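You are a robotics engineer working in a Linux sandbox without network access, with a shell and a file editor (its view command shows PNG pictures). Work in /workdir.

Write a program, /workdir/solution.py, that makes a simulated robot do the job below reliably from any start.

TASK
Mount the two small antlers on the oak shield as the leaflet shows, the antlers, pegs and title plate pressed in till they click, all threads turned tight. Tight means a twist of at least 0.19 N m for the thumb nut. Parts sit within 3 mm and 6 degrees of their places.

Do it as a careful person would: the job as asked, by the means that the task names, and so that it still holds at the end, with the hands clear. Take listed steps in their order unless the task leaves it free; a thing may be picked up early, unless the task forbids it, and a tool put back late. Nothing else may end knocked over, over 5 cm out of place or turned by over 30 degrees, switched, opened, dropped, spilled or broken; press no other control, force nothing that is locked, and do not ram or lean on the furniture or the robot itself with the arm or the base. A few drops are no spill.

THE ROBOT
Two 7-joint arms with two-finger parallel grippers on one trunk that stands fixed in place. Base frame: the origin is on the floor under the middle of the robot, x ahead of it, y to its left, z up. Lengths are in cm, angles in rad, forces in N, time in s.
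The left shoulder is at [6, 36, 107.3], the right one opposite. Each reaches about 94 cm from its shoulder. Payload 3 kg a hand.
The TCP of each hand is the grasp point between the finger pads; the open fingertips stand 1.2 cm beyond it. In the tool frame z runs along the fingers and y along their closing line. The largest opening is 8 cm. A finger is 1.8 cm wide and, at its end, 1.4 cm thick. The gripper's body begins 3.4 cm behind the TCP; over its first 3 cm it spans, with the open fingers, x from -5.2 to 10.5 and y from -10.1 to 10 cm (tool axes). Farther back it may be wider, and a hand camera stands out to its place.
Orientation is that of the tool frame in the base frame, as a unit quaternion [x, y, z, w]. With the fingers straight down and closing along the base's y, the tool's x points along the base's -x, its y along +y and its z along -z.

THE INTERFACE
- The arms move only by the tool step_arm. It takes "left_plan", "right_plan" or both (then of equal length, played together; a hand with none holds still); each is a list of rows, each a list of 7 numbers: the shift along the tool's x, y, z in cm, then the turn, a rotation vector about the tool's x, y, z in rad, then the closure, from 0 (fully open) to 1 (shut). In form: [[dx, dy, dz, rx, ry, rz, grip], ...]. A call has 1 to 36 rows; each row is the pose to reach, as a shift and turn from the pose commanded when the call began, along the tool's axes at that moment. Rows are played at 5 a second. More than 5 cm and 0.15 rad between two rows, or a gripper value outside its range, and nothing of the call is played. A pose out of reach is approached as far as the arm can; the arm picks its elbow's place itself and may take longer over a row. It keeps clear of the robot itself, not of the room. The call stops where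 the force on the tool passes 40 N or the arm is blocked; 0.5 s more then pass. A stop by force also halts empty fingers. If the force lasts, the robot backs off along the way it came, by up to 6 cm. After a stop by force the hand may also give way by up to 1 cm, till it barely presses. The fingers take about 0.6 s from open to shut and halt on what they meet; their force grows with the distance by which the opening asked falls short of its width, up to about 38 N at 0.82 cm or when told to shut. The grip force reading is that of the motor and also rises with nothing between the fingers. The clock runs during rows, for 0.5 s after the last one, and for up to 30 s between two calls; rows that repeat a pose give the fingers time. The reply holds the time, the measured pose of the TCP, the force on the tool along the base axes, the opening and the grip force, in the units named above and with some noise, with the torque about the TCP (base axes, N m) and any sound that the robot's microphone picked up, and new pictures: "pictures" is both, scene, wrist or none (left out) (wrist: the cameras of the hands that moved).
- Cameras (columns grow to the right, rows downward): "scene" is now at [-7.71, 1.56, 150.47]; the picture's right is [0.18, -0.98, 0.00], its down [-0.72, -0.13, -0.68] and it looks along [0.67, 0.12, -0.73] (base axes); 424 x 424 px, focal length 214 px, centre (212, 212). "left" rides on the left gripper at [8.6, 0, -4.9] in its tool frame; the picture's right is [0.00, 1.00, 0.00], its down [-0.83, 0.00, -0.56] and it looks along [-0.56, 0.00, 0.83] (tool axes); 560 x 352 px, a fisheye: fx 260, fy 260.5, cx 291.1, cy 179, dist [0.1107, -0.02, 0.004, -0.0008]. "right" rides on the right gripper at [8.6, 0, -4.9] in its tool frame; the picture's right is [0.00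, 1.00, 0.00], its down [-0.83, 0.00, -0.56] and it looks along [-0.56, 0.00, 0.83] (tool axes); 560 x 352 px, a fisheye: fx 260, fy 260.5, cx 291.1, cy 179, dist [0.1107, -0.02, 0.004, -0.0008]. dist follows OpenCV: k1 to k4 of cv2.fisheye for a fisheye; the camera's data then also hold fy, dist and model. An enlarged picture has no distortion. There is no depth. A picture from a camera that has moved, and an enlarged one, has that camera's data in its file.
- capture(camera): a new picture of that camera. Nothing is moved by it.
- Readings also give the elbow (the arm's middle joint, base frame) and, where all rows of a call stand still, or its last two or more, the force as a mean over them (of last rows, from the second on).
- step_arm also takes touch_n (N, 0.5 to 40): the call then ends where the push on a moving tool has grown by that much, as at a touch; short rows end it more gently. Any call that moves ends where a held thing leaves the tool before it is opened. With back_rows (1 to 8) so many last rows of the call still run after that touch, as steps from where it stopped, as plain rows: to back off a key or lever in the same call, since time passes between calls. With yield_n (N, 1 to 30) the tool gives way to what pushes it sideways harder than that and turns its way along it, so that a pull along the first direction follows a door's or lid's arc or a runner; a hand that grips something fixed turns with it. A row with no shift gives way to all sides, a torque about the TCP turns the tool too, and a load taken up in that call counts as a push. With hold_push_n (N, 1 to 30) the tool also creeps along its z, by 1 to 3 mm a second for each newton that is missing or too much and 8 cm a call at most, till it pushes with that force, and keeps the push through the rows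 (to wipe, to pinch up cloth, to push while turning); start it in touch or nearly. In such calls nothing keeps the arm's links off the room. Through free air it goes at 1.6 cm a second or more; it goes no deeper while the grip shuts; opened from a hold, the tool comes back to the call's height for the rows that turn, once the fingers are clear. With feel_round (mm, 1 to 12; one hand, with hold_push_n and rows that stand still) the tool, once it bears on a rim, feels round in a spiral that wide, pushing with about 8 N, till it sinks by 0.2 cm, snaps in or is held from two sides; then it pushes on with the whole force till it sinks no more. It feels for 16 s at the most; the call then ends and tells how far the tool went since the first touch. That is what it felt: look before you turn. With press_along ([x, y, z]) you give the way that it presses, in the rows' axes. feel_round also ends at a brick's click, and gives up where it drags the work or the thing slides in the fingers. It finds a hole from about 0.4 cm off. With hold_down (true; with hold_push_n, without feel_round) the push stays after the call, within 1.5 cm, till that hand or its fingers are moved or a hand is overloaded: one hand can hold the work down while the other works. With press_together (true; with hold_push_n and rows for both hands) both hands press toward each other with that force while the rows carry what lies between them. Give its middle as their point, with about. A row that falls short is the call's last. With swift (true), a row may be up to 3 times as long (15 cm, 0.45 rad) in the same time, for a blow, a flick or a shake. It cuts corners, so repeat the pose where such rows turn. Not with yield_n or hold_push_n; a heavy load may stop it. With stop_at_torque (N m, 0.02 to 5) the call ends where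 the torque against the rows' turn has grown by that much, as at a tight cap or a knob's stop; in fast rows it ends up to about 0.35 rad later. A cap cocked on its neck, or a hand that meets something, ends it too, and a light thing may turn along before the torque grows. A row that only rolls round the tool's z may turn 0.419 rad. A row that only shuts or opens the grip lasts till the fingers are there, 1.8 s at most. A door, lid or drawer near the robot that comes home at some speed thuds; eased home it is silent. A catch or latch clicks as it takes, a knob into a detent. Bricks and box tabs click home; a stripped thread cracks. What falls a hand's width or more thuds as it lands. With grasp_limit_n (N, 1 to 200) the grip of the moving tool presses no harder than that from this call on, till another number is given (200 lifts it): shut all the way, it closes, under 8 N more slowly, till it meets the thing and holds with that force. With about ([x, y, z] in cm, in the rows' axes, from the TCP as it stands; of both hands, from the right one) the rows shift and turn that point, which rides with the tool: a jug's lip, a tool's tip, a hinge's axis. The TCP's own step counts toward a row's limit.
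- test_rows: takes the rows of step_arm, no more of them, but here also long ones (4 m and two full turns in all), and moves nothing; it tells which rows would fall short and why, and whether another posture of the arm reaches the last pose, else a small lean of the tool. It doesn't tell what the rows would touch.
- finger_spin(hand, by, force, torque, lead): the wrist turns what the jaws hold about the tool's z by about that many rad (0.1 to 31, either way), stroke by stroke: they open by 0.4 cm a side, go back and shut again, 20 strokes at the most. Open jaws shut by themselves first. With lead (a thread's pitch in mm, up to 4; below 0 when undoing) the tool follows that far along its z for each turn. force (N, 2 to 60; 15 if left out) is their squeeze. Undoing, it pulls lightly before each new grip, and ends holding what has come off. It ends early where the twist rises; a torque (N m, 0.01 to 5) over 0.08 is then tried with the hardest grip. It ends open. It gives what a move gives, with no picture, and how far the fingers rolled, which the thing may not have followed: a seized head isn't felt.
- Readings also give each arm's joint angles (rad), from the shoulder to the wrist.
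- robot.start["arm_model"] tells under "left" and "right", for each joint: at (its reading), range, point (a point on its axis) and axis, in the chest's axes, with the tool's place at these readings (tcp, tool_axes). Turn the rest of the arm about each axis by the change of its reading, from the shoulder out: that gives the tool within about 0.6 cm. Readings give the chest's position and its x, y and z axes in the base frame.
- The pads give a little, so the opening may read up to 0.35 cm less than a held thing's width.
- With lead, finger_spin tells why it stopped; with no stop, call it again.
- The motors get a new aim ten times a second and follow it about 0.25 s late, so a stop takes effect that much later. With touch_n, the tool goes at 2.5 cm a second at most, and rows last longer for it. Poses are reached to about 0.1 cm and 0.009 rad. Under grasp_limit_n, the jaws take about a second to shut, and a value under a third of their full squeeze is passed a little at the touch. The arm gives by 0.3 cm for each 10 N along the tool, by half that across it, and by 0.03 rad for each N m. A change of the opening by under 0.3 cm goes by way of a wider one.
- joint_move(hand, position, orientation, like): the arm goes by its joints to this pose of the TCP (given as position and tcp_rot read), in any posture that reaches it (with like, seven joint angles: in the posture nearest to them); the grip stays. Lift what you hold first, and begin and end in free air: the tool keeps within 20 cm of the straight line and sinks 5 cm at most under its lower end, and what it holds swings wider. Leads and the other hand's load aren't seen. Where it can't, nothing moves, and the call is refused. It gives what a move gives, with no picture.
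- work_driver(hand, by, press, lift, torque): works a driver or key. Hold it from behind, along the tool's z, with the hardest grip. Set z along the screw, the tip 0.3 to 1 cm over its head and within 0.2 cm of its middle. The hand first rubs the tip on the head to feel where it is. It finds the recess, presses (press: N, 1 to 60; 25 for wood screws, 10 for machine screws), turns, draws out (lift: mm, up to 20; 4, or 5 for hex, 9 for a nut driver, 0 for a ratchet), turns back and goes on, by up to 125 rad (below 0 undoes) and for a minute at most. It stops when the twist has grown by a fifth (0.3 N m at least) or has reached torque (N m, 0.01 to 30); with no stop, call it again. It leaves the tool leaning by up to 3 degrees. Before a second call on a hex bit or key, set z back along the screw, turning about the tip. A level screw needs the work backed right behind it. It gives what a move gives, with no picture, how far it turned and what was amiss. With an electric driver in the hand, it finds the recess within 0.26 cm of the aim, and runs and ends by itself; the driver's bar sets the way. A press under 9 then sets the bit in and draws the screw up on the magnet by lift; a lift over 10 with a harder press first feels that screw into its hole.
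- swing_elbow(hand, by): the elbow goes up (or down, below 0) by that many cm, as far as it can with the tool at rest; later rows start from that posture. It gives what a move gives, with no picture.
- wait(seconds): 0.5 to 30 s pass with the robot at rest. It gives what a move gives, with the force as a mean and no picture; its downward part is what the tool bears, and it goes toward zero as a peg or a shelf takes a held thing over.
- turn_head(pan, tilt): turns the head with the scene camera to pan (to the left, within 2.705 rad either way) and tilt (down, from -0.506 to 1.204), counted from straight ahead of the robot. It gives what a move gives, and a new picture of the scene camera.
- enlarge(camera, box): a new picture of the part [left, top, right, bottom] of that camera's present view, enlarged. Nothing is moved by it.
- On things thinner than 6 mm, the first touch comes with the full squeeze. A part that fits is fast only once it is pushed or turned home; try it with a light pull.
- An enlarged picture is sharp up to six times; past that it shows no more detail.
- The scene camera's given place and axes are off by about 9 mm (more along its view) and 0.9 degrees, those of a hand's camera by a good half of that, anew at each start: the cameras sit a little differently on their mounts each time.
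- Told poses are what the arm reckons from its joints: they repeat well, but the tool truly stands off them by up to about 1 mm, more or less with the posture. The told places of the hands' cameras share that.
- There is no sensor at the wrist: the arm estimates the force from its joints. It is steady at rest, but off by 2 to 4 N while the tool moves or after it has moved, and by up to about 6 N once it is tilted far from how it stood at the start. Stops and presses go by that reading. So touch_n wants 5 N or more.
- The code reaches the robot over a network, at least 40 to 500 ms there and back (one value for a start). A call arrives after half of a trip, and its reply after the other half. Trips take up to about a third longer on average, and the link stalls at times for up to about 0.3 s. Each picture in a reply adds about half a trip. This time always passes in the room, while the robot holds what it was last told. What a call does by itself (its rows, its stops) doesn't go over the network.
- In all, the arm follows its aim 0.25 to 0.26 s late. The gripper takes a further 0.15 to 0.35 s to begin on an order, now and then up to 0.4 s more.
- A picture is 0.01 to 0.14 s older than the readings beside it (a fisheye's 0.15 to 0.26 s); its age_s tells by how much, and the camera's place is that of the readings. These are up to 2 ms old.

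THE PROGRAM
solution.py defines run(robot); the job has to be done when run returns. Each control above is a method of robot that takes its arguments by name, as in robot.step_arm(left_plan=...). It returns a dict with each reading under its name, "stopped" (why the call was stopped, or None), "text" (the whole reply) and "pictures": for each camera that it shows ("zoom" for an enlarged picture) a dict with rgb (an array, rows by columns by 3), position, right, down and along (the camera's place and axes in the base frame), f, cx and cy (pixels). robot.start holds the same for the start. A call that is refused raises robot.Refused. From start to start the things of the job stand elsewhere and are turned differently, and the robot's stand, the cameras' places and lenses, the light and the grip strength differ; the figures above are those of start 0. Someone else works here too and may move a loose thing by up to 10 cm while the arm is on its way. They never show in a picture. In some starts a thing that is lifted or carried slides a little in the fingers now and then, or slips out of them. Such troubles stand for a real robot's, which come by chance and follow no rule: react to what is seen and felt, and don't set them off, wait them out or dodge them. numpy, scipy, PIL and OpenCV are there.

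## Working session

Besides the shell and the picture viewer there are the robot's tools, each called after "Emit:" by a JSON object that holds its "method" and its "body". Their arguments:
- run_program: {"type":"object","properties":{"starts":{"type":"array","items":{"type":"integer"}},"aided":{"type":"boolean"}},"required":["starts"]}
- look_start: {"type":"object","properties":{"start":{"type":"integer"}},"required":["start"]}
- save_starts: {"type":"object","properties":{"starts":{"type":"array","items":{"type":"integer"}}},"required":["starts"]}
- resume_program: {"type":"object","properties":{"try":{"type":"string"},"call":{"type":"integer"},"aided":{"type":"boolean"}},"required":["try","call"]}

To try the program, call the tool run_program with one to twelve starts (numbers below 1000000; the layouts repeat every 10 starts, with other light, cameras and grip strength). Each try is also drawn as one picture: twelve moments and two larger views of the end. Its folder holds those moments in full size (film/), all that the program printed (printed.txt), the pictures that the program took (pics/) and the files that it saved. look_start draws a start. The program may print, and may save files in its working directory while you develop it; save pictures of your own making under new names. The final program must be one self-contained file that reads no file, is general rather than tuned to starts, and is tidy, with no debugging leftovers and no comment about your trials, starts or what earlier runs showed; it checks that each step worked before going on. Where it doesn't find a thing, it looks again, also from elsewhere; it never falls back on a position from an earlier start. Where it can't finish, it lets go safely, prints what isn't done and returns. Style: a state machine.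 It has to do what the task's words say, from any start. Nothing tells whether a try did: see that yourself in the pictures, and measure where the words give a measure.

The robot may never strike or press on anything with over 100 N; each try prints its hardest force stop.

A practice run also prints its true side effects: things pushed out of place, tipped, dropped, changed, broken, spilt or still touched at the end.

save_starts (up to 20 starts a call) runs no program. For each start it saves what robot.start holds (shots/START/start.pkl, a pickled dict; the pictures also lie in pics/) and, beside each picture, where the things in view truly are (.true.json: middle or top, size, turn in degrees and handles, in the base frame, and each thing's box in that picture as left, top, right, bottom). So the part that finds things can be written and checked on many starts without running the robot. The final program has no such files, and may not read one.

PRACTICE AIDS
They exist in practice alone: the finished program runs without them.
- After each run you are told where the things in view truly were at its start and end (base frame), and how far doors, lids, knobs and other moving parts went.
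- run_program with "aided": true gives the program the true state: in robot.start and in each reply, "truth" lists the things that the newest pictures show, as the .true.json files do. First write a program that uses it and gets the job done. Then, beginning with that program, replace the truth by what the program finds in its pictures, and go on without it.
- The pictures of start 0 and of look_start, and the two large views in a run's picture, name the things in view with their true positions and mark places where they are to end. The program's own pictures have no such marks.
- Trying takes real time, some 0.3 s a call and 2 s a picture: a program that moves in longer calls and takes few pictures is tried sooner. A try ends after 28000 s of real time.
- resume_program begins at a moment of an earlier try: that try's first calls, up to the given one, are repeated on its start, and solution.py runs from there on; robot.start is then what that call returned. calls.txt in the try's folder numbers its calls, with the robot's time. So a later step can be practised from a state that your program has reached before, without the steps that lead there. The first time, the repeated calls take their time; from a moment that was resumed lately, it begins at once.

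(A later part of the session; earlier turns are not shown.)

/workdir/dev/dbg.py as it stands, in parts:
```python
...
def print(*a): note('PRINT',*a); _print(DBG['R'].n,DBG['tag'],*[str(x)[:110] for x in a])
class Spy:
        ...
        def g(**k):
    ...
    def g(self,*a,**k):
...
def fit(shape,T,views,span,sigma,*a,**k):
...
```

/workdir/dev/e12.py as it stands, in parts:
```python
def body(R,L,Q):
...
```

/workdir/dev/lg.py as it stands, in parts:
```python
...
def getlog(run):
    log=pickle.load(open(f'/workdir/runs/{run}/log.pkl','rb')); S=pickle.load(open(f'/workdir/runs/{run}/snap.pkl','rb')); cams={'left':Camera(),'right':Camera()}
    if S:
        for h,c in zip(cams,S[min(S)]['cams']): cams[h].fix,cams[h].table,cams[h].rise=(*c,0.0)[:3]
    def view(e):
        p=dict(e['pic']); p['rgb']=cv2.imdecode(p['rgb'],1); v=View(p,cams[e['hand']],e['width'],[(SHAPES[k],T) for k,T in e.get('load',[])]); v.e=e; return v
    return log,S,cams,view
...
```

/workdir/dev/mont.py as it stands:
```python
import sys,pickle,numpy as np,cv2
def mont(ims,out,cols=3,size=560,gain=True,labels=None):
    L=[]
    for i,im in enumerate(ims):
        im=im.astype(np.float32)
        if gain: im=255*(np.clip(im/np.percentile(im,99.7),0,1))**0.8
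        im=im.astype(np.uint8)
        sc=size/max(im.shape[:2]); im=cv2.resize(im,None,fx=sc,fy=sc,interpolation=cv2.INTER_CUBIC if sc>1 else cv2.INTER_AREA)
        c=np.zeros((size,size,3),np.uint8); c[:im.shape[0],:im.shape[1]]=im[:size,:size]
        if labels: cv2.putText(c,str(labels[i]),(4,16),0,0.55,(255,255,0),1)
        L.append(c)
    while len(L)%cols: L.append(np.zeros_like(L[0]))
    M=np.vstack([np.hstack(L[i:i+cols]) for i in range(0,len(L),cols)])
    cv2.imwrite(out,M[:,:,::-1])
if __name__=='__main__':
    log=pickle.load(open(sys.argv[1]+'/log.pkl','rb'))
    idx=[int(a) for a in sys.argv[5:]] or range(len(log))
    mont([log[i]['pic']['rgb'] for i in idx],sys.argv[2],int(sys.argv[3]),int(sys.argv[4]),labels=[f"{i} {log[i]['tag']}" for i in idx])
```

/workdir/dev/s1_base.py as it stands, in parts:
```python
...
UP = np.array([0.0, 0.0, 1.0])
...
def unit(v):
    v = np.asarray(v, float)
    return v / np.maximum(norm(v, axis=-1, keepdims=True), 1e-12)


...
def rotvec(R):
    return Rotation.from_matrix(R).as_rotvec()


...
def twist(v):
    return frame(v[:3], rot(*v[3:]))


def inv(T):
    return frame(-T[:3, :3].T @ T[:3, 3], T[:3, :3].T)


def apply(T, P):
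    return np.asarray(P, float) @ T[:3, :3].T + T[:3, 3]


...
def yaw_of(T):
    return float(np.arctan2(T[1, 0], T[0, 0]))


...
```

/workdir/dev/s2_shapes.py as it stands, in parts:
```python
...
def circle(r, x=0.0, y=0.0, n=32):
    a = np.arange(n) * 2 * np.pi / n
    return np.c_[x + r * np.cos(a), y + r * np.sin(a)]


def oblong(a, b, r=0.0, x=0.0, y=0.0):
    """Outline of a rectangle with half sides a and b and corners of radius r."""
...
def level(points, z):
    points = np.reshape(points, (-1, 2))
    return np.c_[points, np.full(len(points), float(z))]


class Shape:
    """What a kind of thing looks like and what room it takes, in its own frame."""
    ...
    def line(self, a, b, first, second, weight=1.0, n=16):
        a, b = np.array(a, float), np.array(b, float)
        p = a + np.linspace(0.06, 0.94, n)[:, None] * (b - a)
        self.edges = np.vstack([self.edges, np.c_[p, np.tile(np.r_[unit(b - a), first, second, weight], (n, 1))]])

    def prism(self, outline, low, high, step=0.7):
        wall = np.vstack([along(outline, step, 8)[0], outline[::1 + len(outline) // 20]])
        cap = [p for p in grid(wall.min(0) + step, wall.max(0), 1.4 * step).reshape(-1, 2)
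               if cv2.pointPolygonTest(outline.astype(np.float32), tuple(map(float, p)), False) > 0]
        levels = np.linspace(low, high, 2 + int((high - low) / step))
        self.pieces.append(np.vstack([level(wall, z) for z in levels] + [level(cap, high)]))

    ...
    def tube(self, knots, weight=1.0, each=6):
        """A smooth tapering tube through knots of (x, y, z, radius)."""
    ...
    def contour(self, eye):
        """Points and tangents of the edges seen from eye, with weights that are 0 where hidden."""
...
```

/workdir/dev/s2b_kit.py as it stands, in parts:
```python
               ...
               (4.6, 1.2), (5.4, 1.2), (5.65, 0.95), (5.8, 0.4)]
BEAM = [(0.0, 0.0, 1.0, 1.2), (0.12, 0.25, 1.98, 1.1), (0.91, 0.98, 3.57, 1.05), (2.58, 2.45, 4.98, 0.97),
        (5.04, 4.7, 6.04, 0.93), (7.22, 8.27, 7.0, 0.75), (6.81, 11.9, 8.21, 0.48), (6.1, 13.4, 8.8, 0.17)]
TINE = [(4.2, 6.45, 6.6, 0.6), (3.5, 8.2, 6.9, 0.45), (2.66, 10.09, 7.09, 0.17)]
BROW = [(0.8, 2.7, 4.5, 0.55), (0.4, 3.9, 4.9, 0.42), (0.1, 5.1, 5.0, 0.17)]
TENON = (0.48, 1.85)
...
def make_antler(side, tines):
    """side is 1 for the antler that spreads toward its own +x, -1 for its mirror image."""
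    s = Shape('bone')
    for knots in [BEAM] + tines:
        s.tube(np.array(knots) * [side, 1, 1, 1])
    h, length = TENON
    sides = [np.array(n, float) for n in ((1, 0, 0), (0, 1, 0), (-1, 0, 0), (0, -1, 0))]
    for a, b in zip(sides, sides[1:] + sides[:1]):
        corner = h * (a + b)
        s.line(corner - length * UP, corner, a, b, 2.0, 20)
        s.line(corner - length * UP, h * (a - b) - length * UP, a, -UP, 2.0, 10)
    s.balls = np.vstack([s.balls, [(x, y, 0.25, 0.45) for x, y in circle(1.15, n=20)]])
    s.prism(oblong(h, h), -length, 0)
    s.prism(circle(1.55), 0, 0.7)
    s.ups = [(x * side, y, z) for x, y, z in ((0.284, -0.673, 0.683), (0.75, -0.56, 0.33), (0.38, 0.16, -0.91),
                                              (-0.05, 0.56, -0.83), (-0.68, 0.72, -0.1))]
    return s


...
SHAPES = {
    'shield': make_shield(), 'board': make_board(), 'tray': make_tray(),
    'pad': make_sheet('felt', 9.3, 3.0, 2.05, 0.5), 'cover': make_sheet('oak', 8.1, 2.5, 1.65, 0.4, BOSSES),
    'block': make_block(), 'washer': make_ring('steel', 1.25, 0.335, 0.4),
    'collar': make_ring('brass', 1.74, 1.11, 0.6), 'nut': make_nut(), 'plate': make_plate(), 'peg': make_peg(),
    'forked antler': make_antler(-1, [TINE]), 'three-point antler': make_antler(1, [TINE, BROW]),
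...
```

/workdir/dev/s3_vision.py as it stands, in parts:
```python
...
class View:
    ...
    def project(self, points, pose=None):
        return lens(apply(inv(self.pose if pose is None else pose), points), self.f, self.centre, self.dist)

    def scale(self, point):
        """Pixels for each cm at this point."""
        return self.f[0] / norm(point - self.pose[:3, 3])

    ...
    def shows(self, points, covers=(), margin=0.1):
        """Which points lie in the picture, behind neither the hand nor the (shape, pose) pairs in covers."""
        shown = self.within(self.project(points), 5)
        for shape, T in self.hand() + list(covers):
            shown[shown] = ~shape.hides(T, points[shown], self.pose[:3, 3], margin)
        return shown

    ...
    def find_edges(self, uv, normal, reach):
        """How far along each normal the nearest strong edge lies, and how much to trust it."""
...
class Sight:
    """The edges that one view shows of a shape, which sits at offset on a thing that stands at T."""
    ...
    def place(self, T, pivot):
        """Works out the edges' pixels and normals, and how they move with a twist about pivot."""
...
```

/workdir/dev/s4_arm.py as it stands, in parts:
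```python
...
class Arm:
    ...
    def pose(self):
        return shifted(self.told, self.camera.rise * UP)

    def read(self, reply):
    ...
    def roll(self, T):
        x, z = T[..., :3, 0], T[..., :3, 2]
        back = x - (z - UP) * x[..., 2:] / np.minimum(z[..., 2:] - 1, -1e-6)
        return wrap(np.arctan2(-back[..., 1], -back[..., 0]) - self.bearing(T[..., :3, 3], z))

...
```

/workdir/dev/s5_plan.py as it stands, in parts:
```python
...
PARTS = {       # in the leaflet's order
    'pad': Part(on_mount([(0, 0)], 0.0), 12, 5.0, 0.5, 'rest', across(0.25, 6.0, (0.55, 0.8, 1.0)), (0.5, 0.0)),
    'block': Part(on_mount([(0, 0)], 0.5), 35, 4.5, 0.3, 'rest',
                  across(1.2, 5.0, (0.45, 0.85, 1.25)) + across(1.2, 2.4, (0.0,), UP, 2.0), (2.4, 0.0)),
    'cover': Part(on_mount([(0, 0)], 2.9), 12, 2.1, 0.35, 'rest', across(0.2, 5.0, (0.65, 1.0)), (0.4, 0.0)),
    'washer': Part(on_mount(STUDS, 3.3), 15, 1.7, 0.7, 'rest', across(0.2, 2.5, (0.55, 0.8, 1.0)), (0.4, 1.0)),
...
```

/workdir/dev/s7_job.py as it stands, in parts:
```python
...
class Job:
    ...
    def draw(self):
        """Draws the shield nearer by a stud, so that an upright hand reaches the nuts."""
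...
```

```bash
cd /workdir/dev; ls ../runs/019_start21; cat ba1.py | head -80; python3 - <<'E'
from lg import *
log,S,cams,view=getlog('019_start21')
ims=[]
for e in log[:12]:
    v=view(e); T=max([f for f in e['fits'] if f[0]=='shield'],key=lambda f:f[3])[2]
    ims.append(draw(v,[(SHAPES[k],T@PARTS[k].seats[0]) for k in ('forked antler','three-point antler')]))
cv2.imwrite('/workdir/pics/a.png',np.vstack([np.hstack(ims[i:i+3]) for i in range(0,12,3)])[...,::-1])
E
```

```text
calls.txt
film
film.png
log.pkl
pics
printed.txt
snap.pkl
solution.py
trace.txt
import pickle,sys,numpy as np,cv2
from scipy.spatial.transform import Rotation as Rot
from scipy.optimize import least_squares
np.set_printoptions(precision=3,suppress=True,linewidth=150)
log=pickle.load(open('runs/007_start7/log.pkl','rb'))
for e in log[:15]+log[25:31]:
    p,R=e['pose']; z=e['pic']; print(e['hand'],p,R.T@(z['position']-p),z['f'],z['cx'],z['cy'],e['box'])
def cam(z): return np.array(z['position']),np.array([z['right'],z['down'],z['along']]).T
# dark holes
obs=[]
for i in range(6):
    z=log[i]['pic']; g=z['rgb'][:,:,0].astype(np.float32); g=cv2.GaussianBlur(g,(0,0),0.8)
    bg=cv2.medianBlur(z['rgb'][:,:,0],41).astype(np.float32)
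    m=(g<0.6*bg)&(bg>70)
    n,lab,st,ce=cv2.connectedComponentsWithStats(m.astype(np.uint8))
    o,M=cam(z)
    for k in range(1,n):
        if 25<st[k,4]<500 and st[k,4]>0.6*st[k,2]*st[k,3]:
            u=ce[k]; d=M@np.array([(u[0]-z['cx'])/z['f'],(u[1]-z['cy'])/z['f'],1]); X=o+d*(75.4-o[2])/d[2]
            obs.append((i,u,X)); print(i,u,st[k,4],X)
```

View /workdir/pics/a.png

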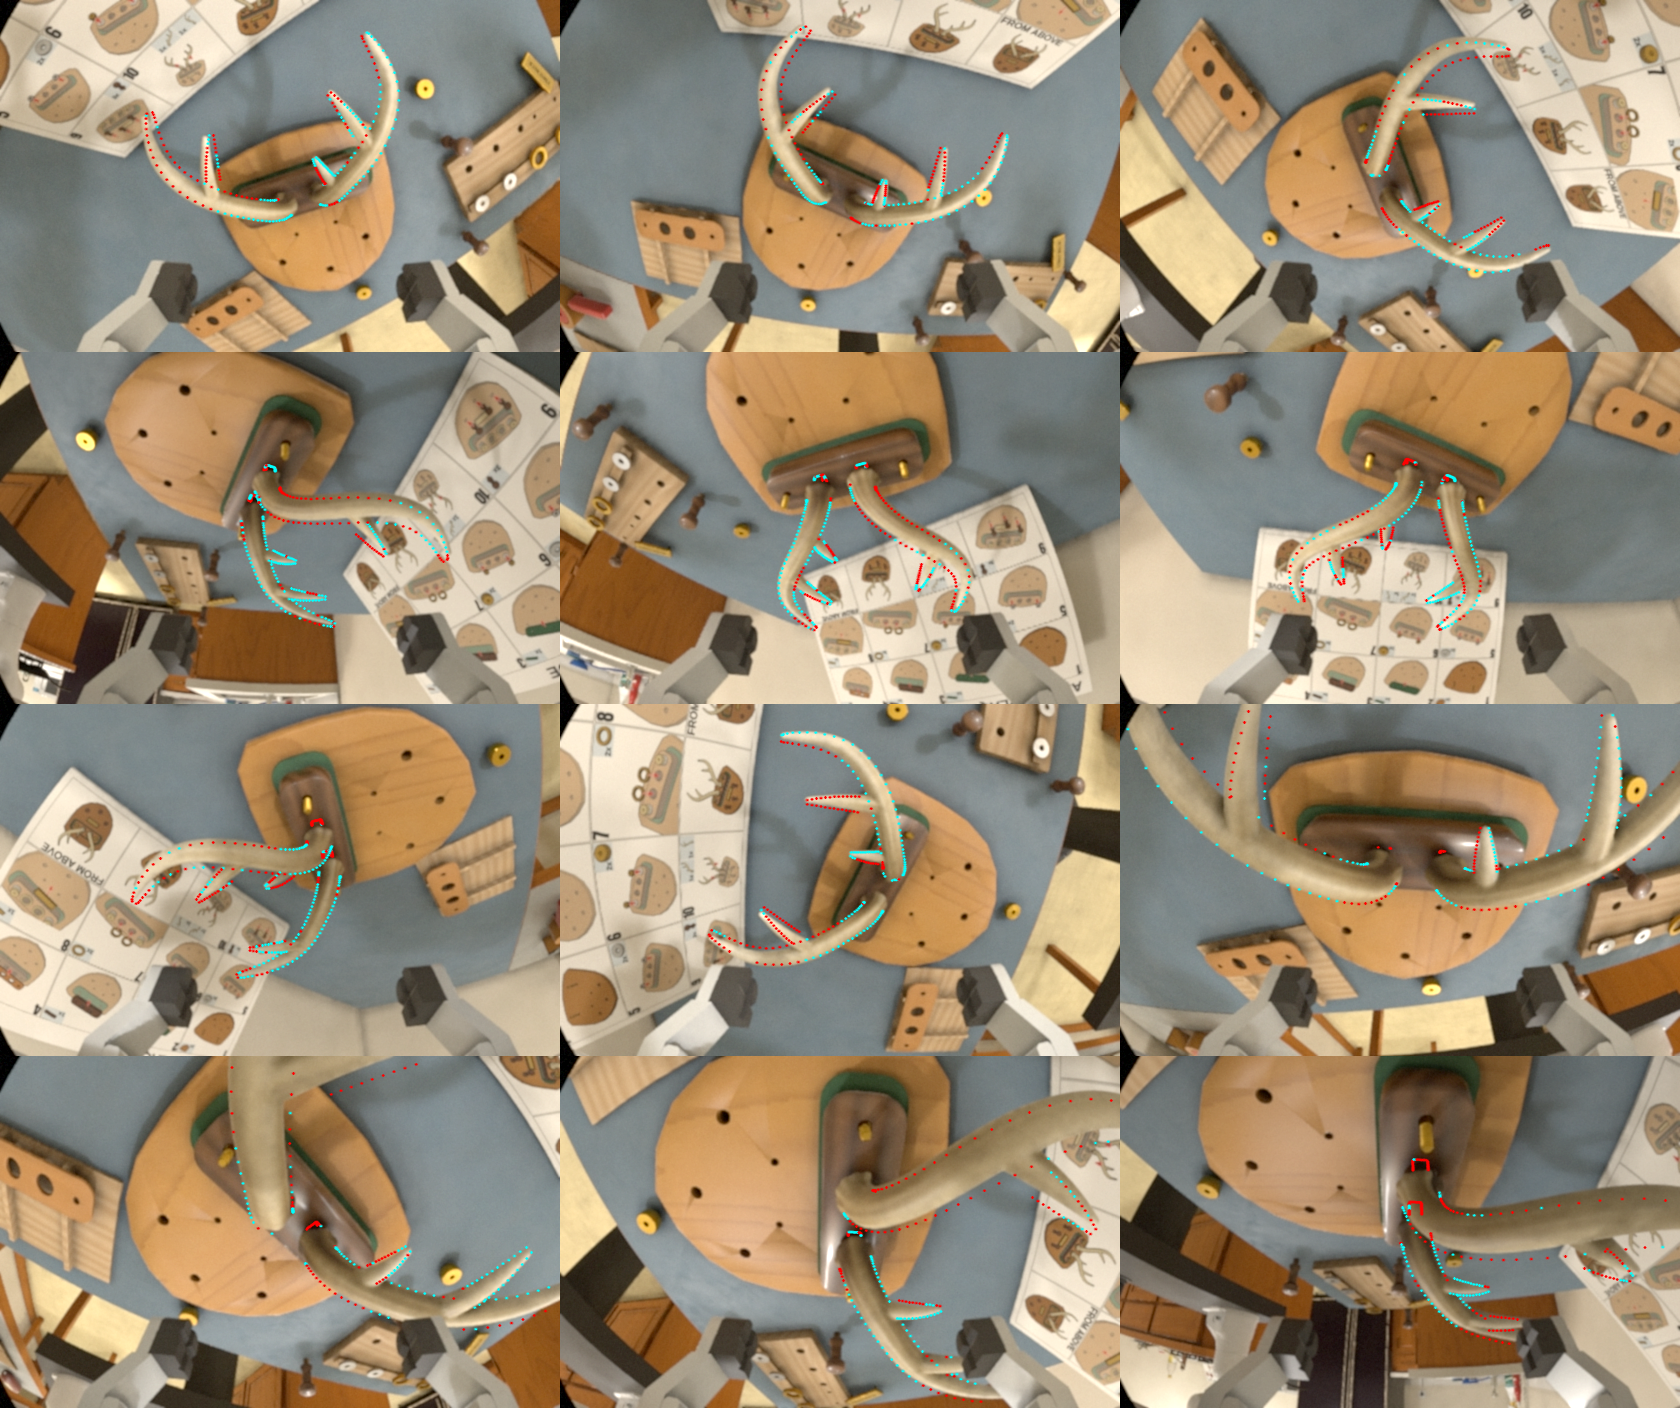

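```bash
cd /workdir/dev; python3 - <<'E'
from lg import *
ims=[]
for run,n,kind in (('018_start21',113,'forked'),('018_start21',148,'forked'),('018_start21',173,'three'),('018_start21',189,'three'),('018_start21',116,'forked'),('018_start21',160,'forked'),('018_start21',192,'three'),('018_start22',124,'forked'),('018_start25',120,'forked'),('018_start26',151,'forked'),('018_start25',124,'forked'),('018_start26',111,'forked')):
    log,S,cams,view=getlog(run); e=[e for e in log if e['n']==n][0]; v=view(e); v.load=()
    f=max([f for f in e['fits'] if f[0].startswith(kind)],key=lambda f:f[3]); z=3
    im=draw(v,[(SHAPES[f[0]],f[2])],zoom=z); c=v.project(apply(f[2],[0,0,1.0]))*z; h=240
    im=cv2.copyMakeBorder(im,900,900,900,900,0)[int(c[1]-h)+900:int(c[1]+h)+900,int(c[0]-h)+930:int(c[0]+h)+870]
    ims.append(im)
cv2.imwrite('/workdir/pics/a.png',np.vstack([np.hstack(ims[i:i+4]) for i in range(0,12,4)])[...,::-1])
E
```

```text
(no output)
```

View /workdir/pics/a.png

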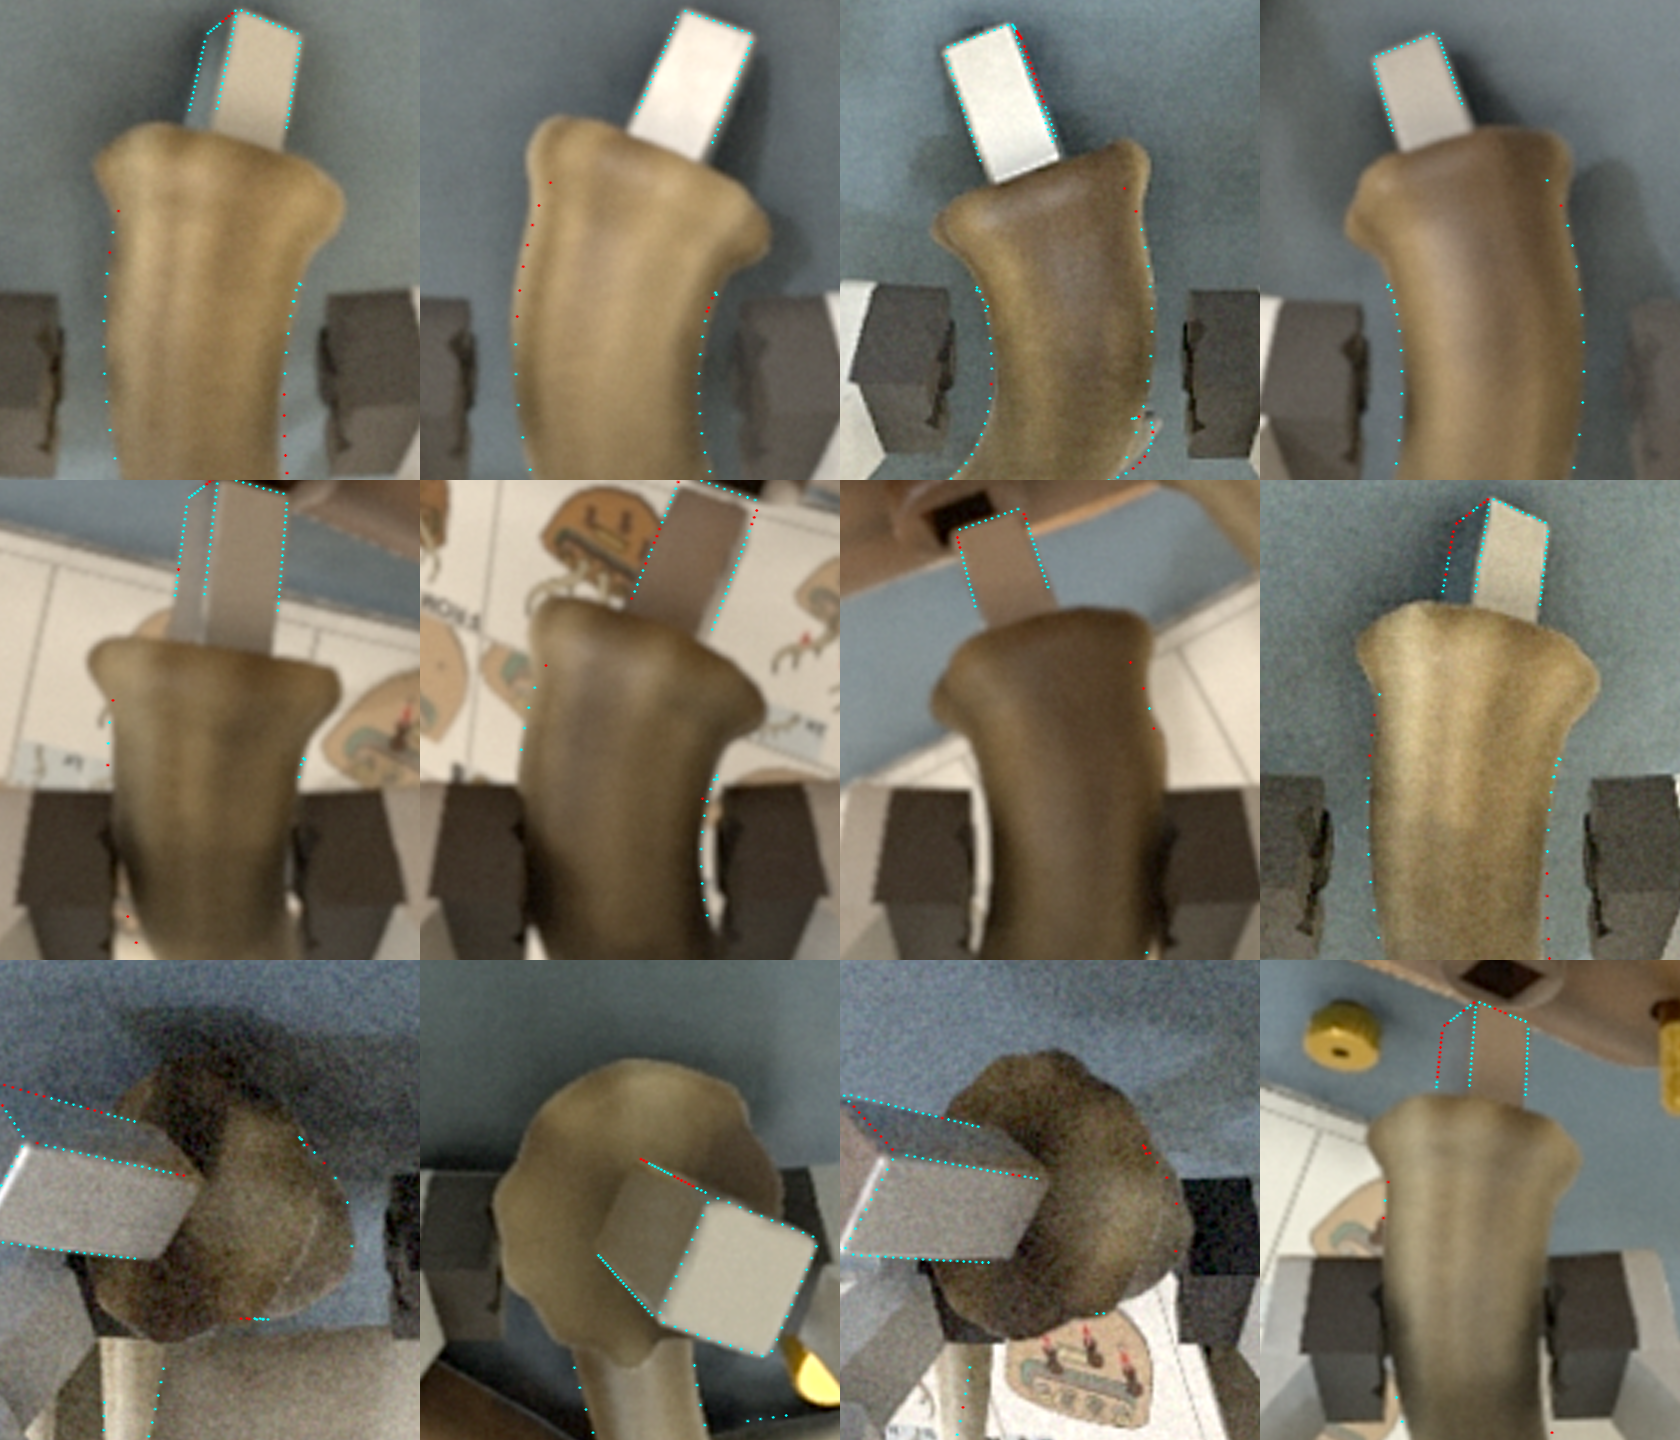

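```bash
cd /workdir/dev; cat > ba2.py <<'E'
"""bundle adjustment of the antler model"""
from lg import *
import copy
NB=16
def build(side,tines,burr,flare,tenon=TENON):
    s=Shape('bone')
    for knots in tines: s.tube(np.array(knots)*[side,1,1,1])
    h,length=tenon
    sides=[np.array(n,float) for n in ((1,0,0),(0,1,0),(-1,0,0),(0,-1,0))]
    for a,b in zip(sides,sides[1:]+sides[:1]):
        corner=h*(a+b)
        s.line(corner-length*UP,corner,a,b,2.0,20); s.line(corner-length*UP,h*(a-b)-length*UP,a,-UP,2.0,10)
    n=len(burr); r=CubicSpline(np.arange(n+1),np.r_[burr,burr[0]],bc_type='periodic')(np.arange(64)*n/64)
    o=circle(1,n=64)*r[:,None]; t=unit(np.roll(o,-1,0)-np.roll(o,1,0)); out=level(t[:,::-1]*[1,-1],0)
    for z,k,a,b in ((flare[0],flare[1],-UP+0*out,unit(out-0.8*UP)),(flare[2],1.0,unit(out-0.8*UP),unit(out+0.7*UP))):
        s.edges=np.vstack([s.edges,np.c_[level(o*k,z),level(t,0),a,b,np.full(64,1.0)]])
    s.balls=np.vstack([s.balls,[(x,y,0.35,0.36) for x,y in circle(1.05,n=20)],[(0,0,0.6,0.7)]])
    s.prism(oblong(h,h),-length,0); s.prism(circle(1.55),0,0.7)
    return s
# observations: (view, group key, kind, initial pose, covers)
OBS=[];G={}
log,S,cams,view=getlog('019_start21')
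Ts=[max([f for f in e['fits'] if f[0]=='shield'],key=lambda f:f[3])[2] for e in log]
V=[view(e) for e in log]
f=fit(SHAPES['shield'],Ts[0],V,[0]*6,[1,1,0.001,0.0001,0.0001,.1],covers=[(SHAPES[k],Ts[0]@PARTS[k].seats[0]) for k in ('block','pad','forked antler','three-point antler')]); SH=f.pose; print('shield',SH[:3,3],np.degrees(yaw_of(SH)),f.match)
f=fit(SHAPES['block'],SH@PARTS['block'].seats[0],V,[0]*6,[1,1,0.2,0.01,0.01,.1],covers=[(SHAPES[k],SH@PARTS[k].seats[0]) for k in ('forked antler','three-point antler')]); print('block',(inv(SH)@f.pose)[:3,3],np.degrees(rotvec((inv(SH)@f.pose)[:3,:3])),f.match)
for k,o in (('forked antler','three-point antler'),('three-point antler','forked antler')):
    G['seat',k]=dict(kind=k,T=SH@PARTS[k].seats[0],T0=SH@PARTS[k].seats[0],sig=np.array([.04,.04,.02,.004,.004,.1]),views=V,covers=[(SHAPES[o],SH@PARTS[o].seats[0]),(SHAPES['block'],SH@PARTS['block'].seats[0])])
for run in ['018_start%d'%i for i in range(21,27)]:
    log,S,cams,view=getlog(run); prev=None
    for e in log:
        if not e['tag'].endswith('pick') : prev=None; continue
        for k in ('forked antler','three-point antler'):
            fs=[f for f in e['fits'] if f[0]==k]
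            if fs and e['tag'][:3]==k[:3]:
                T=max(fs,key=lambda f:f[3])[2]; v=view(e); v.load=()
                if prev is None: prev=(run,e['n']); G[prev]=dict(kind=k,T=T,T0=T,sig=np.array([1,1,1,.3,.3,.3]),views=[],covers=[])
                G[prev]['views'].append(v)
    # survey views of the lying antlers
    s=S[min(S)]
    for k,T,kn,_,_ in s['things']:
        if 'antler' in k:
            vs=[view(e) for e in log if e['tag'].endswith('survey')]
            vs=[v for v in vs if v.shows(apply(T,SHAPES[k].body[::20])).mean()>.8 and v.scale(T[:3,3])>7.5]
            G[run,k]=dict(kind=k,T=T,T0=T,sig=np.array([1,1,1,.3,.3,.3]),views=vs,covers=[])
print({k:len(g['views']) for k,g in G.items()})
def unpack(p,kind):
    side=-1 if kind[0]=='f' else 1
    B=p[:32].reshape(8,4); Tn=p[32:44].reshape(3,4) if side>0 or SHARED else p[92:104].reshape(3,4); Br=p[44:56].reshape(3,4)
    if side<0 and not SHARED: B=p[104:136].reshape(8,4)
    burr=p[56:72] if side<0 else p[72:88]
    return build(side,[B,Tn]+([Br] if side>0 else []),burr,p[88:91],(p[91],1.85))
SHARED=len(sys.argv)<2
p0=np.r_[np.ravel(BEAM),np.ravel(TINE),np.ravel(BROW),[1.5]*32,0.03,0.88,0.3,0.48,np.ravel(TINE),np.ravel(BEAM)]
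ps=np.r_[[.05,.05,.02,.1],[.25]*28,[.25]*24,[.1]*32,.05,.05,.1,.02,[.25]*12,[.05,.05,.02,.1],[.25]*28]
p=p0.copy(); keys=list(G)
for it,reach in enumerate((.5,.4,.3,.25,.2,.15,.12,.1,.1,.1)):
    H=np.zeros((len(p)+6*len(keys),)*2); g=np.zeros(len(H)); agree={}
    sh={k:unpack(p,k) for k in ('forked antler','three-point antler')}
    dsh={k:[unpack(p+1e-3*e,k) for e in np.eye(len(p))] for k in sh}
    for gi,key in enumerate(keys):
        Gk=G[key]; k=Gk['kind']; T=Gk['T']; a=[0,0]
        for v in Gk['views']:
            s=Sight(v,sh[k],T,Gk['covers'])
            if not s.place(T,T): continue
            px=max(2.5,reach*v.scale(T[:3,3])); miss,trust=v.find_edges(s.uv,s.normal,px)
            eye=apply(inv(T),v.pose[:3,3]); J=np.zeros((len(miss),len(H)))
            if it>1:
              for j,d in enumerate(dsh[k]):
                b=d.balls; d.balls=b[:0]; own=d.contour(eye)[0][s.keep]; d.balls=b
                if np.abs(own-s.own).max()>1e-9: J[:,j]=((v.project(apply(T,own))-s.uv)*s.normal).sum(1)*1e3
            J[:,len(p)+6*gi:len(p)+6*gi+6]=np.einsum('na,nak->nk',s.normal,s.motion)
            w=0.1*s.weight*trust/(1+(miss/(0.4*px))**2)
            H+=(J.T*w)@J; g+=(J.T*w)@miss
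            a[0]+=(s.weight*trust*(np.abs(miss)<1.5)).sum(); a[1]+=s.weight.sum()
        sl=slice(len(p)+6*gi,len(p)+6*gi+6); c=inv(Gk['T0'])@T; x=np.r_[c[:3,3],rotvec(c[:3,:3])]
        H[sl,sl]+=np.diag(Gk['sig']**-2); g[sl]-=x/Gk['sig']**2; agree[key]=round(a[0]/max(a[1],1e-9),2)
    H[:len(p),:len(p)]+=np.diag(ps**-2); g[:len(p)]-=(p-p0)/ps**2
    d=np.linalg.solve(H,g); p=p+d[:len(p)]
    for gi,key in enumerate(keys): G[key]['T']=G[key]['T']@twist(d[len(p)+6*gi:len(p)+6*gi+6])
    print(it,np.mean(list(agree.values())).round(3),np.abs(d[:len(p)]).max().round(3),flush=True)
print(list(agree.values()))
np.set_printoptions(precision=2)
print('BEAM',p[:32].reshape(8,4).round(2).tolist(),'\nTINE',p[32:44].reshape(3,4).round(2).tolist(),'\nBROW',p[44:56].reshape(3,4).round(2).tolist(),'\nburr',p[56:72],p[72:88],p[88:92])
if not SHARED: print('F',p[104:136].reshape(8,4).round(2).tolist(),p[92:104].reshape(3,4).round(2).tolist())
for key in keys:
    c=inv(G[key]['T0'])@G[key]['T']; print(key,G[key]['kind'][:3],c[:3,3],np.degrees(rotvec(c[:3,:3])),'up',G[key]['T'][2,:3],'z',round(G[key]['T'][2,3],2),'low',round(apply(G[key]['T'],sh[G[key]['kind']].body)[:,2].min(),2))
pickle.dump((p,{k:G[k]['T'] for k in keys}),open('ba2%s.pkl'%('' if SHARED else 's'),'wb'))
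E
time python3 ba2.py > ba2.out 2>&1 & cd /workdir/dev; python3 ba2.py sep > ba2s.out 2>&1; wait; cat ba2.out; head -22 ba2s.out | tail -20
```

```text
shield [74.953 19.839 74.015] -106.22312228778699 0.9327310134081866
block [-0.117  6.318  2.481] [ 0.097 -0.371 -0.433] 0.728800428113262
{('seat', 'forked antler'): 20, ('seat', 'three-point antler'): 20, ('018_start21', 107): 3, ('018_start21', 144): 3, ('018_start21', 169): 3, ('018_start21', 185): 3, ('018_start21', 'forked antler'): 1, ('018_start21', 'three-point antler'): 2, ('018_start22', 120): 3, ('018_start22', 'forked antler'): 1, ('018_start22', 'three-point antler'): 2, ('018_start23', 81): 3, ('018_start23', 'forked antler'): 1, ('018_start23', 'three-point antler'): 2, ('018_start24', 85): 3, ('018_start24', 'forked antler'): 1, ('018_start24', 'three-point antler'): 2, ('018_start25', 83): 3, ('018_start25', 100): 3, ('018_start25', 115): 3, ('018_start25', 132): 2, ('018_start25', 143): 3, ('018_start25', 158): 3, ('018_start25', 'forked antler'): 1, ('018_start25', 'three-point antler'): 1, ('018_start26', 103): 3, ('018_start26', 147): 3, ('018_start26', 162): 3, ('018_start26', 178): 3, ('018_start26', 194): 3, ('018_start26', 210): 3, ('018_start26', 'forked antler'): 1, ('018_start26', 'three-point antler'): 2}
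0 0.679 0.0
1 0.74 0.0
2 0.768 0.335
3 0.83 0.081
4 0.85 0.051
5 0.859 0.053
6 0.864 0.036
7 0.867 0.037
8 0.868 0.031
9 0.868 0.015
[np.float64(0.84), np.float64(0.84), np.float64(0.92), np.float64(0.84), np.float64(0.96), np.float64(0.87), np.float64(0.99), np.float64(0.91), np.float64(0.87), np.float64(1.0), np.float64(0.97), np.float64(0.9), np.float64(0.99), np.float64(0.95), np.float64(0.86), np.float64(0.88), np.float64(0.92), np.float64(0.92), np.float64(0.49), np.float64(0.73), np.float64(0.74), np.float64(0.73), np.float64(0.71), np.float64(0.98), np.float64(0.81), np.float64(0.89), np.float64(0.77), np.float64(0.87), np.float64(0.87), np.float64(0.88), np.float64(0.86), np.float64(0.96), np.float64(0.92)]
BEAM [[0.05, 0.03, 1.0, 1.21], [0.2, 0.28, 1.92, 1.1], [0.93, 1.06, 3.36, 1.04], [2.63, 2.59, 4.77, 0.97], [4.99, 4.8, 5.72, 0.92], [7.22, 8.53, 6.58, 0.72], [6.88, 12.03, 7.74, 0.4], [6.14, 13.6, 8.52, 0.17]] 
TINE [[4.29, 6.58, 6.3, 0.62], [3.58, 8.26, 6.67, 0.46], [2.68, 10.13, 6.9, 0.21]] 
BROW [[0.95, 2.77, 4.42, 0.52], [0.54, 3.97, 4.74, 0.37], [0.1, 5.11, 4.88, 0.19]] 
burr [1.52 1.44 1.43 1.46 1.47 1.46 1.4  1.44 1.51 1.49 1.52 1.52 1.47 1.52 1.58 1.55] [1.5  1.46 1.45 1.46 1.42 1.46 1.48 1.47 1.52 1.43 1.37 1.39 1.37 1.51 1.48 1.45] [0.24 0.99 0.27 0.48]
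('seat', 'forked antler') for [-0.11  0.01 -0.04] [-0.13 -0.27  2.13] up [ 0. -0.  1.] z 80.02 low 78.17
('seat', 'three-point antler') thr [-0.06  0.02 -0.02] [-0.01 -0.02 -2.49] up [-0. -0.  1.] z 80.03 low 78.17
('018_start21', 107) for [ 0.02 -0.    0.03] [0.94 1.22 0.78] up [-0.3  -0.66  0.69] z 75.71 low 73.98
('018_start21', 144) for [-0.   -0.04  0.02] [ 1.6   1.02 -0.17] up [-0.29 -0.66  0.7 ] z 75.78 low 74.04
('018_start21', 169) thr [-0.    0.08 -0.02] [ 1.21 -1.84 -0.52] up [ 0.31 -0.66  0.68] z 75.65 low 73.92
('018_start21', 185) thr [-0.13 -0.01 -0.12] [-0.16 -3.83 -4.18] up [ 0.39 -0.65  0.65] z 75.63 low 73.93
('018_start21', 'forked antler') for [-0.04 -0.28  0.35] [0.13 0.07 0.25] up [-0.29 -0.67  0.69] z 76.14 low 74.42
('018_start21', 'three-point antler') thr [-0.02 -0.03  0.09] [ 0.46 -1.24 -0.88] up [ 0.31 -0.66  0.68] z 75.77 low 74.04
('018_start22', 120) for [-0.05  0.08 -0.13] [1.36 1.58 0.78] up [-0.31 -0.65  0.69] z 75.6 low 73.86
('018_start22', 'forked antler') for [ 0.08  0.36 -0.18] [ 3.12 -0.81 -0.45] up [-0.27 -0.64  0.72] z 75.33 low 73.55
('018_start22', 'three-point antler') thr [-0.08  0.07  0.  ] [ 1.47 -0.75 -0.95] up [ 0.28 -0.65  0.7 ] z 75.62 low 73.87
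('018_start23', 81) for [-0.09  0.15 -0.17] [0.24 2.36 2.08] up [-0.31 -0.65  0.69] z 75.52 low 73.78
('018_start23', 'forked antler') for [ 0.1   0.34 -0.31] [1.49 0.02 0.99] up [-0.27 -0.64  0.72] z 75.21 low 73.44
('018_start23', 'three-point antler') thr [-0.09  0.13  0.05] [2.18 0.55 0.24] up [ 0.27 -0.65  0.71] z 75.65 low 73.89
('018_start24', 85) for [-0.08  0.09 -0.09] [1.1  1.61 0.68] up [-0.31 -0.66  0.69] z 75.62 low 73.88
('018_start24', 'forked antler') for [ 0.02 -0.03  0.19] [0.27 0.04 0.41] up [-0.29 -0.67  0.69] z 75.86 low 74.14
('018_start24', 'three-point antler') thr [-0.02  0.    0.05] [ 0.84 -0.85 -0.36] up [ 0.3  -0.66  0.69] z 75.77 low 74.03
('018_start25', 83) for [ 0.    0.08 -0.06] [1.17 1.62 0.93] up [-0.31 -0.65  0.69] z 75.61 low 73.87
('018_start25', 100) for [-0.22 -0.    0.09] [-0.77  4.26  2.69] up [ 0.72  0.69 -0.03] z 75.39 low 73.82
('018_start25', 115) for [0.01 0.   0.08] [0.46 2.13 1.61] up [ 0.73  0.68 -0.03] z 75.62 low 74.05
('018_start25', 132) for [ 0.09  0.01 -0.22] [-0.5   5.55  5.02] up [ 0.75  0.66 -0.02] z 75.66 low 74.06
('018_start25', 143) for [ 0.04 -0.    0.03] [0.53 2.27 2.29] up [ 0.75  0.67 -0.03] z 75.63 low 74.01
('018_start25', 158) for [ 0.01 -0.04 -0.19] [-0.36  4.99  4.08] up [ 0.74  0.67 -0.03] z 75.63 low 74.04
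('018_start25', 'forked antler') for [-0.02 -0.24  0.31] [-0.22  0.35  0.23] up [-0.29 -0.67  0.68] z 76.09 low 74.37
('018_start25', 'three-point antler') thr [-0.04  0.11 -0.08] [ 0.42 -1.5  -1.19] up [ 0.31 -0.66  0.68] z 75.57 low 73.85
('018_start26', 103) for [-0.02  0.07 -0.04] [1.14 1.4  0.78] up [-0.31 -0.66  0.69] z 75.66 low 73.92
('018_start26', 147) for [ 0.02 -0.04 -0.07] [1.38 1.32 0.9 ] up [-0.46  0.14 -0.88] z 77.69 low 74.11
('018_start26', 162) for [0.12 0.06 0.1 ] [-1.53  1.91 -0.11] up [-0.34  0.17 -0.92] z 78.1 low 74.08
('018_start26', 178) for [-0.   -0.02 -0.12] [0.81 1.72 1.43] up [-0.35  0.17 -0.92] z 78.13 low 74.14
('018_start26', 194) for [ 0.03 -0.02 -0.05] [0.75 1.75 1.91] up [-0.34  0.17 -0.92] z 78.09 low 74.08
('018_start26', 210) for [-0.01 -0.03 -0.12] [0.83 1.83 1.46] up [-0.35  0.17 -0.92] z 78.13 low 74.13
('018_start26', 'forked antler') for [-0.01 -0.11  0.23] [-0.04  0.33  0.33] up [-0.29 -0.67  0.68] z 75.94 low 74.22
('018_start26', 'three-point antler') thr [-0.05  0.06  0.04] [ 1.64 -0.21 -0.14] up [ 0.29 -0.65  0.7 ] z 75.68 low 73.93
{('seat', 'forked antler'): 20, ('seat', 'three-point antler'): 20, ('018_start21', 107): 3, ('018_start21', 144): 3, ('018_start21', 169): 3, ('018_start21', 185): 3, ('018_start21', 'forked antler'): 1, ('018_start21', 'three-point antler'): 2, ('018_start22', 120): 3, ('018_start22', 'forked antler'): 1, ('018_start22', 'three-point antler'): 2, ('018_start23', 81): 3, ('018_start23', 'forked antler'): 1, ('018_start23', 'three-point antler'): 2, ('018_start24', 85): 3, ('018_start24', 'forked antler'): 1, ('018_start24', 'three-point antler'): 2, ('018_start25', 83): 3, ('018_start25', 100): 3, ('018_start25', 115): 3, ('018_start25', 132): 2, ('018_start25', 143): 3, ('018_start25', 158):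 3, ('018_start25', 'forked antler'): 1, ('018_start25', 'three-point antler'): 1, ('018_start26', 103): 3, ('018_start26', 147): 3, ('018_start26', 162): 3, ('018_start26', 178): 3, ('018_start26', 194): 3, ('018_start26', 210): 3, ('018_start26', 'forked antler'): 1, ('018_start26', 'three-point antler'): 2}
0 0.679 0.0
1 0.74 0.0
2 0.768 0.304
3 0.83 0.092
4 0.849 0.116
5 0.86 0.057
6 0.865 0.049
7 0.863 0.046
8 0.867 0.021
9 0.868 0.031
[np.float64(0.84), np.float64(0.84), np.float64(0.92), np.float64(0.82), np.float64(0.94), np.float64(0.88), np.float64(0.99), np.float64(0.9), np.float64(0.87), np.float64(1.0), np.float64(0.98), np.float64(0.9), np.float64(1.0), np.float64(0.95), np.float64(0.87), np.float64(0.88), np.float64(0.93), np.float64(0.92), np.float64(0.5), np.float64(0.73), np.float64(0.74), np.float64(0.73), np.float64(0.7), np.float64(0.98), np.float64(0.81), np.float64(0.89), np.float64(0.77), np.float64(0.87), np.float64(0.87), np.float64(0.89), np.float64(0.87), np.float64(0.96), np.float64(0.92)]
BEAM [[0.0, 0.03, 1.0, 1.23], [0.13, 0.23, 1.81, 1.12], [0.9, 1.02, 3.4, 1.05], [2.66, 2.57, 4.84, 0.97], [5.0, 4.73, 5.78, 0.92], [7.23, 8.46, 6.68, 0.73], [6.86, 11.96, 7.87, 0.41], [6.18, 13.48, 8.63, 0.16]] 
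TINE [[4.24, 6.53, 6.36, 0.62], [3.53, 8.24, 6.73, 0.47], [2.66, 10.11, 6.95, 0.22]] 
BROW [[0.91, 2.75, 4.45, 0.51], [0.51, 3.95, 4.77, 0.37], [0.07, 5.09, 4.91, 0.18]] 
burr [1.52 1.44 1.43 1.46 1.47 1.46 1.41 1.45 1.52 1.49 1.52 1.52 1.47 1.51 1.57 1.54] [1.48 1.44 1.42 1.44 1.41 1.45 1.48 1.48 1.54 1.45 1.4  1.41 1.39 1.52 1.47 1.43] [0.24 0.99 0.27 0.48]
F [[0.06, 0.02, 1.0, 1.23], [0.19, 0.22, 1.77, 1.11], [0.93, 1.04, 3.32, 1.04], [2.67, 2.62, 4.76, 0.97], [4.98, 4.79, 5.71, 0.92], [7.23, 8.52, 6.56, 0.72], [6.88, 12.07, 7.77, 0.38], [6.08, 13.42, 8.54, 0.16]] [[4.33, 6.59, 6.3, 0.62], [3.6, 8.28, 6.68, 0.46], [2.64, 10.1, 6.96, 0.16]]
('seat', 'forked antler') for [-0.1   0.   -0.04] [-0.1  -0.21  2.11] up [ 0. -0.  1.] z 80.02 low 78.17
('seat', 'three-point antler') thr [-0.04  0.05 -0.03] [-0.27  0.22 -2.16] up [-0.01 -0.01  1.  ] z 80.02 low 78.16
('018_start21', 107) for [ 0.03 -0.01  0.03] [0.78 1.41 0.87] up [-0.31 -0.66  0.69] z 75.72 low 73.98
real	1m26.401s
user	1m25.144s
sys	0m0.653s
```

```bash
cd /workdir/dev; python3 - <<'E'
import re
s=open('s2b_kit.py').read()
a=s.index('BEAM = ['); b=s.index('TENON =')
s=s[:a]+'''BEAM = [(0.03, 0.03, 1.0, 1.22), (0.18, 0.26, 1.88, 1.11), (0.92, 1.05, 3.36, 1.04), (2.65, 2.59, 4.79, 0.97),
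        (4.99, 4.78, 5.73, 0.92), (7.22, 8.51, 6.6, 0.72), (6.87, 12.02, 7.78, 0.4), (6.14, 13.52, 8.54, 0.17)]
TINE = [(4.29, 6.57, 6.31, 0.62), (3.57, 8.26, 6.68, 0.46), (2.67, 10.12, 6.93, 0.2)]
BROW = [(0.93, 2.76, 4.43, 0.52), (0.53, 3.96, 4.75, 0.37), (0.09, 5.1, 4.89, 0.19)]
'''+s[b:]
s=s.replace('''    s.balls = np.vstack([s.balls, [(x, y, 0.25, 0.45) for x, y in circle(1.15, n=20)]])
''','''    burr = circle(1.47, n=48)
    out = level(unit(burr), 0)
    s.edges = np.vstack([s.edges, np.c_[level(burr, 0.25), np.cross(UP, out), unit(out - 2 * UP), unit(out + 0.7 * UP),
                                        np.ones(len(burr))]])
    s.balls = np.vstack([s.balls, [(x, y, 0.35, 0.38) for x, y in circle(1.05, n=20)], [(0, 0, 0.6, 0.7)]])
''')
s=s.replace("s.prism(circle(1.55), 0, 0.7)","s.prism(circle(1.5), 0, 0.6)")
open('s2b_kit.py','w').write(s)
E
cat > t10.py <<'E'
from off import *
# stable poses and basins of the antler
sh=SHAPES['three-point antler']
for name in ('three-point antler','forked antler'):
    sh=SHAPES[name]; side=1 if name[0]=='t' else -1
    r=sh.rings; d=norm(np.diff(r[:,:3],axis=0),axis=1); d=np.r_[d,0]; d[d>1]=0; m=np.pi*r[:,6]**2*d
    m=np.r_[m,np.pi*1.35**2*1.0,0.96**2*1.85]; P=np.vstack([r[:,:3],[0,0,.5],[0,0,-.9]]); com=(P*m[:,None]).sum(0)/m.sum(); print(name,'vol',m.sum(),'com',com)
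    H=ConvexHull(sh.body); pts=sh.body[H.vertices]-com
    N=3000; i=np.arange(N)+.5; z=1-2*i/N; ph=i*2.399963; U=np.c_[np.sqrt(1-z*z)*np.cos(ph),np.sqrt(1-z*z)*np.sin(ph),z]
    h=lambda U:(-(U@pts.T)).max(1)
    X=U.copy()
    for it in range(900):
        st=0.012 if it<700 else 0.003
        D=-(X@pts.T); W=np.exp((D-D.max(1,keepdims=True))/0.02); g=-(W@pts)/W.sum(1,keepdims=True); g-=X*(g*X).sum(1,keepdims=True)
        X=unit(X-st*g/np.maximum(norm(g,axis=1,keepdims=True),1))
    C=[];lab=np.zeros(N,int)
    for k,x in enumerate(X):
        for j,c in enumerate(C):
            if x@c>0.985: lab[k]=j;break
        else: C.append(x); lab[k]=len(C)-1
    for j in np.argsort(-np.bincount(lab)): print(j,C[j]*[side,1,1],'p',(lab==j).mean().round(3),'h',h(C[j][None]).round(2))
    pickle.dump((U*[side,1,1],lab,np.array(C)*[side,1,1]),open(f'basin_{name[0]}.pkl','wb'))
E
python3 t10.py
```

```text
three-point antler vol 55.43745799362349 com [2.874 3.41  4.125]
11 [ 0.377  0.168 -0.911] p 0.255 h [1.78]
7 [-0.745  0.667 -0.013] p 0.194 h [1.6]
12 [-0.637  0.75  -0.175] p 0.147 h [1.6]
10 [ 0.708 -0.582  0.399] p 0.108 h [3.07]
13 [-0.051  0.548 -0.835] p 0.082 h [1.89]
2 [-0.81   0.574  0.121] p 0.063 h [1.63]
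9 [ 0.378 -0.681  0.627] p 0.045 h [3.02]
0 [-0.846  0.449  0.286] p 0.031 h [1.72]
5 [-0.584 -0.235  0.777] p 0.018 h [2.56]
1 [-0.836  0.273  0.477] p 0.015 h [1.93]
3 [-0.791  0.106  0.603] p 0.014 h [2.12]
4 [-0.695 -0.079  0.715] p 0.012 h [2.38]
6 [-0.408 -0.409  0.816] p 0.011 h [2.7]
8 [-0.168 -0.551  0.818] p 0.005 h [2.87]
14 [ 0.547 -0.649  0.528] p 0.0 h [3.11]
forked antler vol 54.20583867123547 com [-2.924  3.408  4.114]
14 [ 0.431  0.156 -0.889] p 0.314 h [1.8]
12 [-0.725  0.687 -0.049] p 0.265 h [1.56]
3 [-0.795  0.601  0.084] p 0.131 h [1.59]
17 [-0.058  0.551 -0.832] p 0.082 h [1.89]
9 [ 0.377 -0.678  0.63 ] p 0.044 h [3.06]
0 [-0.841  0.487  0.236] p 0.041 h [1.65]
11 [ 0.639 -0.615  0.462] p 0.033 h [3.13]
5 [-0.649 -0.149  0.746] p 0.021 h [2.43]
2 [-0.825  0.223  0.52 ] p 0.014 h [1.95]
1 [-0.847  0.37   0.382] p 0.013 h [1.77]
6 [-0.533 -0.295  0.793] p 0.012 h [2.58]
4 [-0.782  0.084  0.617] p 0.011 h [2.1]
7 [-0.351 -0.45   0.821] p 0.008 h [2.73]
15 [ 0.857 -0.06  -0.512] p 0.003 h [2.26]
16 [ 0.932 -0.167 -0.323] p 0.002 h [2.43]
8 [-0.178 -0.546  0.819] p 0.001 h [2.85]
13 [ 0.924 -0.383  0.002] p 0.001 h [2.92]
10 [-0.002 -0.613  0.79 ] p 0.001 h [2.93]
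18 [ 0.597  0.107 -0.795] p 0.001 h [1.87]
20 [ 0.81  -0.525  0.262] p 0.001 h [3.11]
19 [ 0.947 -0.267 -0.18 ] p 0.0 h [2.7]
```

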